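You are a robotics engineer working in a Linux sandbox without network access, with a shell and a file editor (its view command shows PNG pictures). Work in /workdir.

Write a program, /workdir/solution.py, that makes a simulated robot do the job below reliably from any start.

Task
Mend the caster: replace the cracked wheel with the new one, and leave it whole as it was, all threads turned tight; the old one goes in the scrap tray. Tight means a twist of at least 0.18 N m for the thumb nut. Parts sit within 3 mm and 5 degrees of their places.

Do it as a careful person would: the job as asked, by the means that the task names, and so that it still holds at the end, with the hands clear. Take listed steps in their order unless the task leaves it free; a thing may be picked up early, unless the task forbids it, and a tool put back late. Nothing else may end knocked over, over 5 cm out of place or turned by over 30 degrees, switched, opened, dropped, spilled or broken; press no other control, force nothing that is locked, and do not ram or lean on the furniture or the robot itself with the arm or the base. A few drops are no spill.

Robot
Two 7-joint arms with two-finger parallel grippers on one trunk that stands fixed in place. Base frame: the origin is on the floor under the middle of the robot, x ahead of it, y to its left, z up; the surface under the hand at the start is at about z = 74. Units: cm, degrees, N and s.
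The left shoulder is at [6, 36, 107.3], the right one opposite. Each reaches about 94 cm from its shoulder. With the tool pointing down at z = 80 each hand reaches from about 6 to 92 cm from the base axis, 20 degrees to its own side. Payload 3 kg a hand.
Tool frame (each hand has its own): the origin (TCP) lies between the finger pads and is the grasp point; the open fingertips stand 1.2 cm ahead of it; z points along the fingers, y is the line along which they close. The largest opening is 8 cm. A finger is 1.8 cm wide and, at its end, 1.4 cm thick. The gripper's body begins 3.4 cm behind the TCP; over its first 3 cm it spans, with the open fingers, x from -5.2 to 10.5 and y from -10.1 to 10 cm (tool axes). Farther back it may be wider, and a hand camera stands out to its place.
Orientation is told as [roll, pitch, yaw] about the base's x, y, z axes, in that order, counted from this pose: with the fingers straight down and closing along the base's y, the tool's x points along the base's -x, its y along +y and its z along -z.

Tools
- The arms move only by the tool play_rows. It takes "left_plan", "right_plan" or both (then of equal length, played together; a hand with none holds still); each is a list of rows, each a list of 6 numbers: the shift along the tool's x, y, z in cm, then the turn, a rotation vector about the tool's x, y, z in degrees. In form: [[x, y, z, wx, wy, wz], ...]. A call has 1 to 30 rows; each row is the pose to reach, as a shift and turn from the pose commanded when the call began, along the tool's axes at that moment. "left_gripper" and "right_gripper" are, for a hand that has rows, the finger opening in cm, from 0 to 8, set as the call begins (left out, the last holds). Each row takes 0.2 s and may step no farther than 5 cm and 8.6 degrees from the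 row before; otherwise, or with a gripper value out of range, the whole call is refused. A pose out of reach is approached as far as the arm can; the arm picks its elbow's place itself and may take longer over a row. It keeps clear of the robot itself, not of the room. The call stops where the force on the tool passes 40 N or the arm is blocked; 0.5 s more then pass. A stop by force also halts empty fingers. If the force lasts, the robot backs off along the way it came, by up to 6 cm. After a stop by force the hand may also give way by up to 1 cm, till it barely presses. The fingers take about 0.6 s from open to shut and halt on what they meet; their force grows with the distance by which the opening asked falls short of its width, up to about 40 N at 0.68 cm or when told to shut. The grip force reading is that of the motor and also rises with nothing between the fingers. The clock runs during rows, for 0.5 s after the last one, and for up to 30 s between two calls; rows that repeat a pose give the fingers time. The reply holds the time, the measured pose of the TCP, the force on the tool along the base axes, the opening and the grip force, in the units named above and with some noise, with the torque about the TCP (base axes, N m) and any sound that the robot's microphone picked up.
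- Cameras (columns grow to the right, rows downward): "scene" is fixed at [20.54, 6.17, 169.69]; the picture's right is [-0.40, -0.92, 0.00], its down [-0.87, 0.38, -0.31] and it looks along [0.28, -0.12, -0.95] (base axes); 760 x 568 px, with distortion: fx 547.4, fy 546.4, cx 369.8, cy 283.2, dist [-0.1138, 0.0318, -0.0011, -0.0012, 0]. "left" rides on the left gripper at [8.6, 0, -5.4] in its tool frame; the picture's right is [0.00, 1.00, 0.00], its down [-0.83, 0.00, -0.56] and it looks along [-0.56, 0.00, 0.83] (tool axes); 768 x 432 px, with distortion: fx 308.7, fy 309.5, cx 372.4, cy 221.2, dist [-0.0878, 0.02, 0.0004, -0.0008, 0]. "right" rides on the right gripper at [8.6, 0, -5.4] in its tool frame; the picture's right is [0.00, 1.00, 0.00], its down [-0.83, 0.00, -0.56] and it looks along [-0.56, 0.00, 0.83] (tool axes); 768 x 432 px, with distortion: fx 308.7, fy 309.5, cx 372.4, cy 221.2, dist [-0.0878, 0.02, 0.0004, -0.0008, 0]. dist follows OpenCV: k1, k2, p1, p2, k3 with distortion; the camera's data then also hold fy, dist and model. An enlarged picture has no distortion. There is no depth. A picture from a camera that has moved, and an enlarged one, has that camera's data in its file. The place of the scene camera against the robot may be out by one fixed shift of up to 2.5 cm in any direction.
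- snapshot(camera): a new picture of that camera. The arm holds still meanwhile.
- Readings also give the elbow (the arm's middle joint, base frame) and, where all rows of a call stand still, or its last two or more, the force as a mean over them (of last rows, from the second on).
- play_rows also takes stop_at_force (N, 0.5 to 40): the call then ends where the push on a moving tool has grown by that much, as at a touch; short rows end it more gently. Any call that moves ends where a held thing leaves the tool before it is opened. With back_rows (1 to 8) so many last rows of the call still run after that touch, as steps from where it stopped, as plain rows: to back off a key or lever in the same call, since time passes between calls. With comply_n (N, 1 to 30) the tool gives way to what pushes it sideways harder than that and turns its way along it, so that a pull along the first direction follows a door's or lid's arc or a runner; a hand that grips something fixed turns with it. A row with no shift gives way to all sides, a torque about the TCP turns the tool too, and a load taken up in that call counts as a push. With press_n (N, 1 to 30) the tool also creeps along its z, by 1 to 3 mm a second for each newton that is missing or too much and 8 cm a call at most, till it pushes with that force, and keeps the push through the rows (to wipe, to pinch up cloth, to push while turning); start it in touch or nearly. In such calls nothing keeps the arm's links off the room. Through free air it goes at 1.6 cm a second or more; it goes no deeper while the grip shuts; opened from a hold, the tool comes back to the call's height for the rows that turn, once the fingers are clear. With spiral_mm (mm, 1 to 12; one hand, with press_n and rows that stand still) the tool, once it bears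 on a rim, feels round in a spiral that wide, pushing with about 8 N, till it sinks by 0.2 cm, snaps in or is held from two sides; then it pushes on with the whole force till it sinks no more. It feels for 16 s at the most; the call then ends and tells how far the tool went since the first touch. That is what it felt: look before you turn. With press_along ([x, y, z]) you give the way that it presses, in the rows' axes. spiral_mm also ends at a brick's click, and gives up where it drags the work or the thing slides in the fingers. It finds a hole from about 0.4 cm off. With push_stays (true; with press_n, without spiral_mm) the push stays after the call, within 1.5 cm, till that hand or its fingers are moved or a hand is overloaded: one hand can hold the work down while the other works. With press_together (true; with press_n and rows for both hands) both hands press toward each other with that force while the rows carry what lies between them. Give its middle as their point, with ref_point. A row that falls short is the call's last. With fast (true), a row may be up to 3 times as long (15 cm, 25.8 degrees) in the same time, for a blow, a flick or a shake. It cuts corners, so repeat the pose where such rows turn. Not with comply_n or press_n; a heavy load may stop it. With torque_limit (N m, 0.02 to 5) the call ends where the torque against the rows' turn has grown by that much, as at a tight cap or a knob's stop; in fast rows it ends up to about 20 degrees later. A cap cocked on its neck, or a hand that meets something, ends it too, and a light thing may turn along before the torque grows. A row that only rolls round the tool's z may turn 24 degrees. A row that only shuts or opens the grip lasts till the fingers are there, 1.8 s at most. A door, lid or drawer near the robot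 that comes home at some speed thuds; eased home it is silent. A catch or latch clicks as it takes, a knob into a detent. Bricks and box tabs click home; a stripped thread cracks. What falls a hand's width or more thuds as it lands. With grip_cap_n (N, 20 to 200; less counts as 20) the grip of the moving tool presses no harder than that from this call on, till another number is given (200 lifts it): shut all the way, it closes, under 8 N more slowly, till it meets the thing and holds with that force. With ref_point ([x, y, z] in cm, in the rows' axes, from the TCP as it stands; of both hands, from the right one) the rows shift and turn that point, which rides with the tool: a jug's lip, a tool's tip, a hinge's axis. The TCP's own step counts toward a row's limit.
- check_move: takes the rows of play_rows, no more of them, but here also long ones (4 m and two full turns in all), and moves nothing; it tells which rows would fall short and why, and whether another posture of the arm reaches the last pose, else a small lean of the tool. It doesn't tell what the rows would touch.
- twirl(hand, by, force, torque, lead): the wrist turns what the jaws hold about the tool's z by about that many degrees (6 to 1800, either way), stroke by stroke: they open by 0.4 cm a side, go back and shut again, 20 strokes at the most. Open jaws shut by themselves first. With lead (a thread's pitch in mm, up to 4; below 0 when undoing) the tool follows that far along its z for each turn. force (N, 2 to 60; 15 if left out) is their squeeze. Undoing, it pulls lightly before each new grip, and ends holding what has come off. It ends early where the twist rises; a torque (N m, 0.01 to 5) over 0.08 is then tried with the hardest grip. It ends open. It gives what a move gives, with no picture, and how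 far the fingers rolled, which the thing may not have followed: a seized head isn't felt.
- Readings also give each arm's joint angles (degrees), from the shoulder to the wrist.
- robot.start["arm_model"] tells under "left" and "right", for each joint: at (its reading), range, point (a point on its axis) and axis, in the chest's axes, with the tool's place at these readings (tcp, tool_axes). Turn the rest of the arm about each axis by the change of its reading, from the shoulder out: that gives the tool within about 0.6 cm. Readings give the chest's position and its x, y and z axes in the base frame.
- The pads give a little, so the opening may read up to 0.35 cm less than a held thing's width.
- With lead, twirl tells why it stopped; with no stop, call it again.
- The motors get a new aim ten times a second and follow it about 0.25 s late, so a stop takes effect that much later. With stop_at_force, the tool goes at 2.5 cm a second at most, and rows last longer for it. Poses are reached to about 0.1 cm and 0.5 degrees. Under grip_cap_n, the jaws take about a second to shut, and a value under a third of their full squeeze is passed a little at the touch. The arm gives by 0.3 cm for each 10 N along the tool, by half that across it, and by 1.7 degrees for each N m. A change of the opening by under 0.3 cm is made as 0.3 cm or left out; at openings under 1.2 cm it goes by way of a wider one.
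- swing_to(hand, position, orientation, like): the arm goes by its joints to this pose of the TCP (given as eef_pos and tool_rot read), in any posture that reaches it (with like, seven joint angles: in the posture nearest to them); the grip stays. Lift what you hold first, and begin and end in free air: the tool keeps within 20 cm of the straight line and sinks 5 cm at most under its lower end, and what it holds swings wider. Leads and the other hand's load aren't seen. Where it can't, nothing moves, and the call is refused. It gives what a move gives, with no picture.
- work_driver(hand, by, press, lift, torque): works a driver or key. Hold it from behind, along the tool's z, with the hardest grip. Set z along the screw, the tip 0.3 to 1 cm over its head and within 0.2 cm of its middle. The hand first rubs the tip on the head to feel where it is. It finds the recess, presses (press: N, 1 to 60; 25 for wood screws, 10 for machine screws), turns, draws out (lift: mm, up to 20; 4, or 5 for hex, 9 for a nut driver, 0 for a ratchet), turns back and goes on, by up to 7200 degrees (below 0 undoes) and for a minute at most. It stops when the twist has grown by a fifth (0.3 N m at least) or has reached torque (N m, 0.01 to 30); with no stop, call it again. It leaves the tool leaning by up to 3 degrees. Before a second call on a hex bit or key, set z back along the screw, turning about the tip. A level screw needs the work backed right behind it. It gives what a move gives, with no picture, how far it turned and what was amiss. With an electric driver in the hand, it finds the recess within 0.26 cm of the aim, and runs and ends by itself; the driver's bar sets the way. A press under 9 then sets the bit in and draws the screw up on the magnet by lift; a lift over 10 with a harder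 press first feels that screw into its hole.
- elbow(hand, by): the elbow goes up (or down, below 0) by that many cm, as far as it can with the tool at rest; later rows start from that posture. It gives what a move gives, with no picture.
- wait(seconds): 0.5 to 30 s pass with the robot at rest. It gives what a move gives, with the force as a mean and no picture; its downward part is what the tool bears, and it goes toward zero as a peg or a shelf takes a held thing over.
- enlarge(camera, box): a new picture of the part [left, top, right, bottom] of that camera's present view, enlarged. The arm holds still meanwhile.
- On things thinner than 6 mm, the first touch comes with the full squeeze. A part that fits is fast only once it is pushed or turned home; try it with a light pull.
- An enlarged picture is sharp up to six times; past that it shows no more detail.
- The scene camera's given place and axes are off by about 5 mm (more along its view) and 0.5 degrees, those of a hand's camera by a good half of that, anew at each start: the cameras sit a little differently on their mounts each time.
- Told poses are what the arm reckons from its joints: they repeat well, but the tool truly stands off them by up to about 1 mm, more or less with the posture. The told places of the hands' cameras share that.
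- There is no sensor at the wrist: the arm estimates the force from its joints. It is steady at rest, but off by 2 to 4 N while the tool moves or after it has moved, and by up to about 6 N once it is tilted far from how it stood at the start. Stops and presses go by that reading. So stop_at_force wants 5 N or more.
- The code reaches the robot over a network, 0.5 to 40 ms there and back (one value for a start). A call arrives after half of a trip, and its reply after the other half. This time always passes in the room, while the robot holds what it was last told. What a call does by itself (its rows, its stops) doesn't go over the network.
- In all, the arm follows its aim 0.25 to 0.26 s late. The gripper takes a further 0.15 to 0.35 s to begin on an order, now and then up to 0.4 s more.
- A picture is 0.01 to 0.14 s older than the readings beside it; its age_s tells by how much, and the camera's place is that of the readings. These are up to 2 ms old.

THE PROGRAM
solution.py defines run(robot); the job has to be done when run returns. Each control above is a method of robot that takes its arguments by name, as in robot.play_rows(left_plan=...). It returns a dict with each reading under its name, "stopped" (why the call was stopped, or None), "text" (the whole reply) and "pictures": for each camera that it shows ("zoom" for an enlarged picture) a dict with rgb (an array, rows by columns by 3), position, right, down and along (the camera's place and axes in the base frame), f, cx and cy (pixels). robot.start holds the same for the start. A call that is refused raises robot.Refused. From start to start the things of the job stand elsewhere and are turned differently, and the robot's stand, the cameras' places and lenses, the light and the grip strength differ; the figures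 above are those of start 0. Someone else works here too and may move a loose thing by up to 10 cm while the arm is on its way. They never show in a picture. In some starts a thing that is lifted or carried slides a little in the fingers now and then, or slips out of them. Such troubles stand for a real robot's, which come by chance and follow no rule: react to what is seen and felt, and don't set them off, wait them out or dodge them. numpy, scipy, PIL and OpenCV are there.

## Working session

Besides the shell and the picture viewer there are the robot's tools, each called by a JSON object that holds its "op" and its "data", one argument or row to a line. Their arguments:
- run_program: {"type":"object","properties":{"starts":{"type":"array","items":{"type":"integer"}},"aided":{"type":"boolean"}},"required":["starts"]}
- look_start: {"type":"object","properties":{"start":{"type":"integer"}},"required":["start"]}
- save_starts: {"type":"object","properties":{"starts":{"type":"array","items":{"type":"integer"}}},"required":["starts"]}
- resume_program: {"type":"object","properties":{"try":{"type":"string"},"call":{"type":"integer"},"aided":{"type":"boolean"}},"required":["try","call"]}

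Start 0 reads:
time_s: 0.0
left_eef_pos: [57.57, 20.4, 105.05]
left_tool_rot: [0.0, 0.1, 0.0]
left_force: [0.0, 0.0, 0.0]
left_torque: [0.0, 0.0, 0.0]
left_gripper_width: 8.0
left_grip_force: 0.1
left_joint angles: [12.1, -0.2, 4.7, 121.9, 0.0, 58.4, 16.8]
left_elbow: [13.81, 33.6, 138.9]
right_eef_pos: [48.54, -22.88, 106.89]
right_tool_rot: [0.0, 0.0, 0.1]
right_force: [0.0, 0.0, 0.0]
right_torque: [0.0, 0.0, 0.0]
right_gripper_width: 8.0
right_grip_force: 0.0
right_joint angles: [8.6, -17.6, 8.1, 137.9, 2.8, 59.6, 14.8]
right_elbow: [4.1, -35.09, 139.9]
chest position: [0.02, 0.01, 107.31]
chest axes: [[1.0, 0.0004, 0.0], [-0.0004, 1.0, 0.0], [0.0, 0.0, 1.0]]
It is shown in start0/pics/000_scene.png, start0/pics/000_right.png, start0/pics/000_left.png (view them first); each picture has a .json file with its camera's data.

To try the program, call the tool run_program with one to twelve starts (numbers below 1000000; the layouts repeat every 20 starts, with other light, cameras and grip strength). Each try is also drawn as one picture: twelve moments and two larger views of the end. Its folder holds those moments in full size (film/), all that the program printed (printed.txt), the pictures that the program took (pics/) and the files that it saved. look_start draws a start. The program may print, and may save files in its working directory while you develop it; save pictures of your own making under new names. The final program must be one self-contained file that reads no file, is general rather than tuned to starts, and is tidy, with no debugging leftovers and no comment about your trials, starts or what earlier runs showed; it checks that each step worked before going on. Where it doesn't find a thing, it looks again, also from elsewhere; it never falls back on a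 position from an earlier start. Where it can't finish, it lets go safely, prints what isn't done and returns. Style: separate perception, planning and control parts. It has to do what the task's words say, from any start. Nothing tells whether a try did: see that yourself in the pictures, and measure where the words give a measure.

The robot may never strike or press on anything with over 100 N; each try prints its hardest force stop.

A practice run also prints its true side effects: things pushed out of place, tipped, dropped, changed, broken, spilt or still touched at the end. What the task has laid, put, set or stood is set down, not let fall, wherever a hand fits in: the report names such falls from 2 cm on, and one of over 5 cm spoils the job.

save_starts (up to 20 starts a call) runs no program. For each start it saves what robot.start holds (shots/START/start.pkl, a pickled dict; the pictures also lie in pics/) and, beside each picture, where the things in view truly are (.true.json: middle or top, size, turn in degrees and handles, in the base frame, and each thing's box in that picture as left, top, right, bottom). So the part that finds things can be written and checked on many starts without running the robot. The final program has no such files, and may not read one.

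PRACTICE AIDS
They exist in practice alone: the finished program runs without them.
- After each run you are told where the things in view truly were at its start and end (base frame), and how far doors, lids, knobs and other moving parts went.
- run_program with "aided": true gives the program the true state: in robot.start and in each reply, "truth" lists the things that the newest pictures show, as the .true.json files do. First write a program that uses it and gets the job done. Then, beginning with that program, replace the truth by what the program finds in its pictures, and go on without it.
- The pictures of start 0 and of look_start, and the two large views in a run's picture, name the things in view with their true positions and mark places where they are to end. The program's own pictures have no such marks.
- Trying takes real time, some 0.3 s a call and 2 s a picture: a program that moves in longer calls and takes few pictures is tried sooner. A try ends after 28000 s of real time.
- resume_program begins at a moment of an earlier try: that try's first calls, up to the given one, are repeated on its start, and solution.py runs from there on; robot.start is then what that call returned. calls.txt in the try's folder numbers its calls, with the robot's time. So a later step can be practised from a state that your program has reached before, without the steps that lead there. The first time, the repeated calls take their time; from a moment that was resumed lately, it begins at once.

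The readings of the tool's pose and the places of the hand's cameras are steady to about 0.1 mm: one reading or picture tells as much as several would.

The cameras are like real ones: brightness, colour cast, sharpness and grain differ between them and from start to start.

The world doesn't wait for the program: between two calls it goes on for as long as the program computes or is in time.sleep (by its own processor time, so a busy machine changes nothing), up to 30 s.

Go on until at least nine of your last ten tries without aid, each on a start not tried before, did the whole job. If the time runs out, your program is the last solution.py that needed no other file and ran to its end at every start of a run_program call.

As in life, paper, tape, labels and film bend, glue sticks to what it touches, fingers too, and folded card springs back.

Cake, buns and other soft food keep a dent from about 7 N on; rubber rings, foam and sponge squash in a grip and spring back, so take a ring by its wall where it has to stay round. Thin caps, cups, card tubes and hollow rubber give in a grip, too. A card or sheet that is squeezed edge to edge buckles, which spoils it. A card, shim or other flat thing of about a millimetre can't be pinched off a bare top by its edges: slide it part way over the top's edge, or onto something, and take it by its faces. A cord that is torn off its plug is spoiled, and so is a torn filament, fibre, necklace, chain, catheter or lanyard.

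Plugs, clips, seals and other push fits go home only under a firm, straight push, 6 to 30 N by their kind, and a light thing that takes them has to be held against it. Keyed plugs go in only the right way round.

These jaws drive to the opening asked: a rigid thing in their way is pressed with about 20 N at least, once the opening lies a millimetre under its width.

```bash
cd /workdir; ls -laR . | head -50; cat start0/pics/*.json; nproc; python3 -c "import cv2, scipy, numpy; print(cv2.__version__, scipy.__version__, numpy.__version__)"
```

```text
.:
total 16
drwxr-xr-x  4 agent agent 4096 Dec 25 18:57 .
drwxr-xr-x 22 root  root  4096 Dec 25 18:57 ..
drwxr-xr-x  2 agent agent 4096 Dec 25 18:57 pics
drwxr-xr-x  3 agent agent 4096 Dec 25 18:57 start0

./pics:
total 8
drwxr-xr-x 2 agent agent 4096 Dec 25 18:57 .
drwxr-xr-x 4 agent agent 4096 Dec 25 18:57 ..

./start0:
total 12
drwxr-xr-x 3 agent agent 4096 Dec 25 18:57 .
drwxr-xr-x 4 agent agent 4096 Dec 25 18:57 ..
drwxr-xr-x 2 agent agent 4096 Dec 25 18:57 pics

./start0/pics:
total 1324
drwxr-xr-x 2 agent agent   4096 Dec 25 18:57 .
drwxr-xr-x 3 agent agent   4096 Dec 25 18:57 ..
-rw-r--r-- 1 agent agent    272 Jan  1  1970 000_left.json
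-rw-r--r-- 1 agent agent 395300 Jan  1  1970 000_left.png
-rw-r--r-- 1 agent agent    272 Jan  1  1970 000_right.json
-rw-r--r-- 1 agent agent 349114 Jan  1  1970 000_right.png
-rw-r--r-- 1 agent agent    275 Jan  1  1970 000_scene.json
-rw-r--r-- 1 agent agent 582755 Jan  1  1970 000_scene.png
{"position": [49.07, 20.35, 110.43], "right": [0.0007, 1.0, -0.0003], "down": [0.8278, -0.0004, 0.5609], "along": [0.5609, -0.0006, -0.8278], "f": 308.7, "cx": 372.4, "cy": 221.2, "fy": 309.5, "dist": [-0.0878, 0.02, 0.0004, -0.0008, 0], "model": "radial", "age_s": 0.042}{"position": [39.93, -22.94, 112.43], "right": [-0.0007, 1.0, -0.0007], "down": [0.8275, 0.001, 0.5615], "along": [0.5615, -0.0001, -0.8275], "f": 308.7, "cx": 372.4, "cy": 221.2, "fy": 309.5, "dist": [-0.0878, 0.02, 0.0004, -0.0008, 0], "model": "radial", "age_s": 0.039}{"position": [20.54, 6.17, 169.69], "right": [-0.399, -0.9169, 0.0], "down": [-0.8721, 0.3795, -0.3089], "along": [0.2832, -0.1232, -0.9511], "f": 547.4, "cx": 369.8, "cy": 283.2, "fy": 546.4, "dist": [-0.1138, 0.0318, -0.0011, -0.0012, 0], "model": "radial", "age_s": 0.046}2
4.12.0 1.16.1 2.3.5
```

View /workdir/start0/pics/000_scene.png

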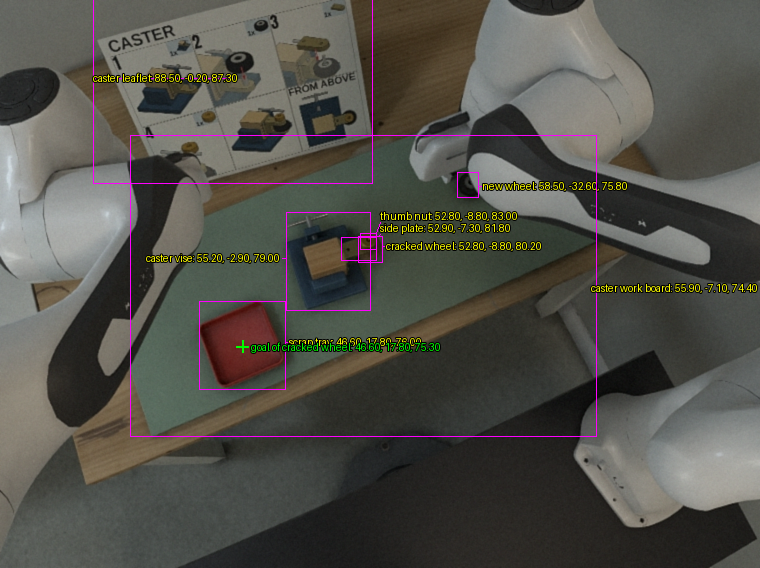

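View /workdir/start0/pics/000_right.png

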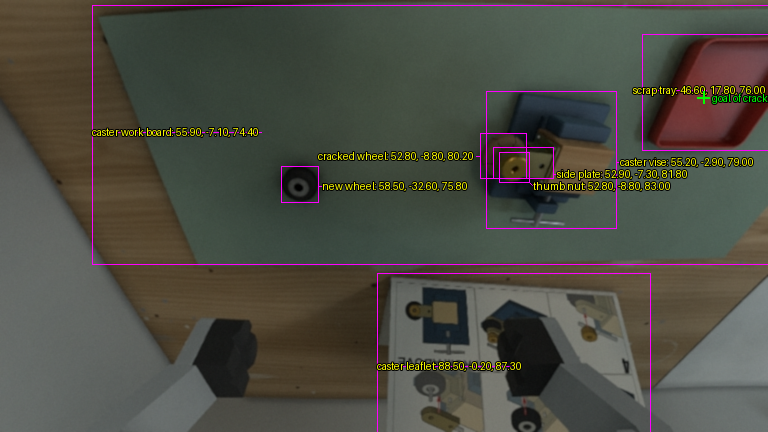

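View /workdir/start0/pics/000_left.png

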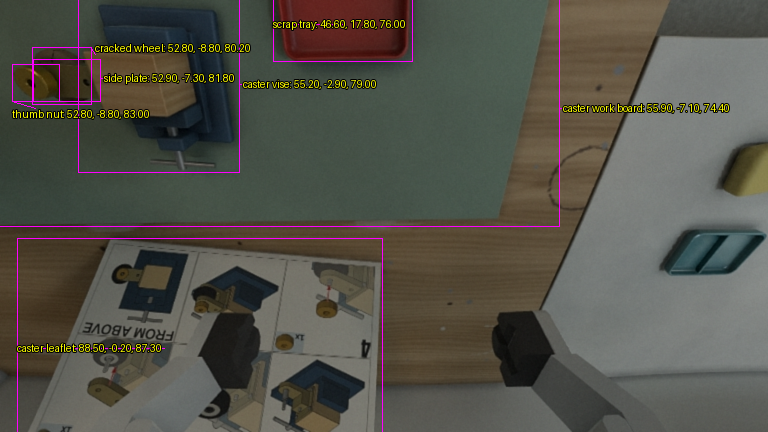

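{"op": "save_starts", "data": {
  "starts": [0,1,2,3,4,5,6,7,8,9,10,11,12,13,14,15,16,17,18,19]
}}

```text
shots/0: start.pkl, pics/000_scene.true.json, pics/000_right.true.json, pics/000_left.true.json
shots/1: start.pkl, pics/000_scene.true.json, pics/000_right.true.json, pics/000_left.true.json
shots/2: start.pkl, pics/000_scene.true.json, pics/000_right.true.json, pics/000_left.true.json
shots/3: start.pkl, pics/000_scene.true.json, pics/000_right.true.json, pics/000_left.true.json
shots/4: start.pkl, pics/000_scene.true.json, pics/000_right.true.json, pics/000_left.true.json
shots/5: start.pkl, pics/000_scene.true.json, pics/000_right.true.json, pics/000_left.true.json
shots/6: start.pkl, pics/000_scene.true.json, pics/000_right.true.json, pics/000_left.true.json
shots/7: start.pkl, pics/000_scene.true.json, pics/000_right.true.json, pics/000_left.true.json
shots/8: start.pkl, pics/000_scene.true.json, pics/000_right.true.json, pics/000_left.true.json
shots/9: start.pkl, pics/000_scene.true.json, pics/000_right.true.json, pics/000_left.true.json
shots/10: start.pkl, pics/000_scene.true.json, pics/000_right.true.json, pics/000_left.true.json
shots/11: start.pkl, pics/000_scene.true.json, pics/000_right.true.json, pics/000_left.true.json
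shots/12: start.pkl, pics/000_scene.true.json, pics/000_right.true.json, pics/000_left.true.json
shots/13: start.pkl, pics/000_scene.true.json, pics/000_right.true.json, pics/000_left.true.json
shots/14: start.pkl, pics/000_scene.true.json, pics/000_right.true.json, pics/000_left.true.json
shots/15: start.pkl, pics/000_scene.true.json, pics/000_right.true.json, pics/000_left.true.json
shots/16: start.pkl, pics/000_scene.true.json, pics/000_right.true.json, pics/000_left.true.json
shots/17: start.pkl, pics/000_scene.true.json, pics/000_right.true.json, pics/000_left.true.json
shots/18: start.pkl, pics/000_scene.true.json, pics/000_right.true.json, pics/000_left.true.json
shots/19: start.pkl, pics/000_scene.true.json, pics/000_right.true.json, pics/000_left.true.json
```

```bash
cd /workdir; ls -R shots/0; cat shots/0/pics/000_scene.true.json; echo; python3 -c "
import pickle
d=pickle.load(open('shots/0/start.pkl','rb'))
for k,v in d.items():
    if k=='pictures':
        for c,p in v.items(): print(c,{a:(b if a!='rgb' else b.shape) for a,b in p.items()})
    else: print(k,':',v)
"
```

```text
shots/0:
pics
start.pkl

shots/0/pics:
000_left.json
000_left.png
000_left.true.json
000_right.json
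000_right.png
000_right.true.json
000_scene.json
000_scene.png
000_scene.true.json
{"time_s": 0.0, "things": [{"name": "caster vise", "centre": [55.2, -2.9, 79.0], "size": [14.9, 15.8, 8.2], "yaw": -95.0, "tilt": 0, "foot_top_z": [74.9, 83.1], "box": [286, 212, 370, 310]}, {"name": "new wheel", "centre": [58.5, -32.6, 75.8], "size": [4.7, 4.5, 1.9], "yaw": 32.0, "tilt": 0, "foot_top_z": [74.9, 76.8], "box": [457, 172, 478, 197]}, {"name": "side plate", "centre": [52.9, -7.3, 81.8], "size": [5.7, 2.8, 0.9], "yaw": -95.0, "tilt": 0, "foot_top_z": [81.3, 82.2], "box": [341, 237, 376, 260]}, {"name": "thumb nut", "centre": [52.8, -8.8, 83.0], "size": [2.7, 2.6, 1.6], "yaw": -95.0, "tilt": 0, "foot_top_z": [82.2, 83.8], "box": [360, 233, 376, 249]}, {"name": "cracked wheel", "centre": [52.8, -8.8, 80.2], "size": [4.7, 4.5, 1.9], "yaw": -95.0, "tilt": 0, "foot_top_z": [79.3, 81.2], "box": [358, 236, 382, 262]}, {"name": "scrap tray", "top": [46.6, 17.8, 75.3], "size": [11.4, 11.4], "yaw": -89.0}, {"name": "scrap tray", "centre": [46.6, 17.8, 76.0], "size": [12.0, 12.0, 2.2], "yaw": -89.0, "tilt": 0, "foot_top_z": [74.9, 77.1], "box": [199, 301, 285, 389]}, {"name": "caster work board", "centre": [55.9, -7.1, 74.4], "size": [90.0, 35.0, 0.9], "yaw": -89.0, "tilt": 0, "foot_top_z": [74.0, 74.9], "box": [130, 135, 596, 436]}, {"name": "caster leaflet", "centre": [88.5, -0.2, 87.3], "size": [42.0, 19.3, 26.5], "yaw": -96.0, "tilt": 0, "foot_top_z": [74.0, 100.5], "box": [93, -23, 372, 183]}]}
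stopped : None
text : time_s: 0.0
left_eef_pos: [57.57, 20.4, 105.05]
left_tool_rot: [0.0, 0.1, 0.0]
left_force: [0.0, 0.0, 0.0]
left_torque: [0.0, 0.0, 0.0]
left_gripper_width: 8.0
left_grip_force: 0.1
left_joint angles: [12.1, -0.2, 4.7, 121.9, 0.0, 58.4, 16.8]
left_elbow: [13.81, 33.6, 138.9]
right_eef_pos: [48.54, -22.88, 106.89]
right_tool_rot: [0.0, 0.0, 0.1]
right_force: [0.0, 0.0, 0.0]
right_torque: [0.0, 0.0, 0.0]
right_gripper_width: 8.0
right_grip_force: 0.0
right_joint angles: [8.6, -17.6, 8.1, 137.9, 2.8, 59.6, 14.8]
right_elbow: [4.1, -35.09, 139.9]
chest position: [0.02, 0.01, 107.31]
chest axes: [[1.0, 0.0004, 0.0], [-0.0004, 1.0, 0.0], [0.0, 0.0, 1.0]]
time_s : 0.0
left_eef_pos : [57.57, 20.4, 105.05]
left_tool_rot : [0.0, 0.1, 0.0]
left_force : [0.0, 0.0, 0.0]
left_torque : [0.0, 0.0, 0.0]
left_gripper_width : 8.0
left_grip_force : 0.1
left_joint angles : [12.1, -0.2, 4.7, 121.9, 0.0, 58.4, 16.8]
left_elbow : [13.81, 33.6, 138.9]
right_eef_pos : [48.54, -22.88, 106.89]
right_tool_rot : [0.0, 0.0, 0.1]
right_force : [0.0, 0.0, 0.0]
right_torque : [0.0, 0.0, 0.0]
right_gripper_width : 8.0
right_grip_force : 0.0
right_joint angles : [8.6, -17.6, 8.1, 137.9, 2.8, 59.6, 14.8]
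right_elbow : [4.1, -35.09, 139.9]
chest position : [0.02, 0.01, 107.31]
chest axes : [[1.0, 0.0004, 0.0], [-0.0004, 1.0, 0.0], [0.0, 0.0, 1.0]]
scene {'position': array([ 20.54,   6.17, 169.69]), 'right': array([-0.399 , -0.9169,  0.    ]), 'down': array([-0.8721,  0.3795, -0.3089]), 'along': array([ 0.2832, -0.1232, -0.9511]), 'f': 547.4, 'cx': 369.8, 'cy': 283.2, 'fy': 546.4, 'dist': array([-0.1138,  0.0318, -0.0011, -0.0012,  0.    ]), 'model': 'radial', 'age_s': 0.046, 'rgb': (568, 760, 3)}
right {'position': array([ 39.93, -22.94, 112.43]), 'right': array([-7.e-04,  1.e+00, -7.e-04]), 'down': array([0.8275, 0.001 , 0.5615]), 'along': array([ 5.615e-01, -1.000e-04, -8.275e-01]), 'f': 308.7, 'cx': 372.4, 'cy': 221.2, 'fy': 309.5, 'dist': array([-0.0878,  0.02  ,  0.0004, -0.0008,  0.    ]), 'model': 'radial', 'age_s': 0.039, 'rgb': (432, 768, 3)}
left {'position': array([ 49.07,  20.35, 110.43]), 'right': array([ 7.e-04,  1.e+00, -3.e-04]), 'down': array([ 8.278e-01, -4.000e-04,  5.609e-01]), 'along': array([ 5.609e-01, -6.000e-04, -8.278e-01]), 'f': 308.7, 'cx': 372.4, 'cy': 221.2, 'fy': 309.5, 'dist': array([-0.0878,  0.02  ,  0.0004, -0.0008,  0.    ]), 'model': 'radial', 'age_s': 0.042, 'rgb': (432, 768, 3)}
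arm_model : {'left': {'at': [12.12, -0.21, 4.7, 121.92, 0.02, 58.36, 16.82], 'range': [[-164.0, 164.0], [-99.0, 99.0], [-164.0, 164.0], [6.0, 174.0], [-164.0, 164.0], [-33.0, 179.0], [-209.0, 119.0]], 'point': [[6.0, 36.0, 0.0], [6.0, 36.0, 0.0], [5.89, 36.02, 31.6], [13.78, 33.64, 31.63], [49.2, 22.93, 18.46], [49.2, 22.93, 18.46], [57.62, 20.38, 7.75]], 'axis': [[0.0, 0.0, -1.0], [0.21, 0.9777, 0.0], [0.0036, -0.0008, -1.0], [0.2895, 0.9572, 0.0003], [-0.8143, 0.2461, 0.5256], [0.2894, 0.9572, 0.0001], [0.0011, -0.0004, 1.0]], 'slides': [False, False, False, False, False, False, False], 'tcp': [57.6, 20.39, -2.25], 'tool_axes': [[-1.0, -0.0001, 0.0011], [-0.0001, 1.0, 0.0004], [-0.0011, 0.0004, -1.0]]}, 'right': {'at': [8.56, -17.64, 8.1, 137.87, 2.83, 59.63, 14.78], 'range': [[-164.0, 164.0], [-99.0, 99.0], [-164.0, 164.0], [6.0, 174.0], [-164.0, 164.0], [-33.0, 179.0], [-209.0, 119.0]], 'point': [[6.0, -36.0, 0.0], [6.0, -36.0, 0.0], [-3.47, -37.43, 30.11], [4.05, -35.12, 32.59], [40.0, -25.16, 20.29], [40.0, -25.16, 20.29], [48.51, -22.91, 9.59]], 'axis': [[0.0, 0.0, 1.0], [-0.1489, 0.9888, 0.0], [-0.2997, -0.0451, 0.953], [-0.2802, 0.959, -0.0427], [0.834, 0.2212, -0.5055], [-0.2564, 0.9666, -0.0001], [0.0001, -0.0001, -1.0]], 'slides': [False, False, False, False, False, False, False], 'tcp': [48.51, -22.91, -0.41], 'tool_axes': [[-1.0, -0.0014, -0.0001], [-0.0014, 1.0, -0.0001], [0.0001, -0.0001, -1.0]]}}
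```

```bash
cd /workdir; mkdir -p tmp; python3 -c "
import pickle, numpy as np, cv2
for g in range(2):
  for cam in ['scene']:
    ims=[]
    for s in range(g*10,g*10+10):
        d=pickle.load(open(f'shots/{s}/start.pkl','rb'))
        im=d['pictures'][cam]['rgb'][:,:,::-1].copy()
        im=cv2.resize(im,(570,426),interpolation=cv2.INTER_AREA)
        cv2.putText(im,str(s),(5,25),0,1,(0,255,255),2)
        ims.append(im)
    ims+= [ims[0]*0]*2
    cv2.imwrite(f'tmp/m_{cam}{g}.png',np.vstack([np.hstack(ims[i*3:i*3+3]) for i in range(4)]))
"
```

```text
(no output)
```

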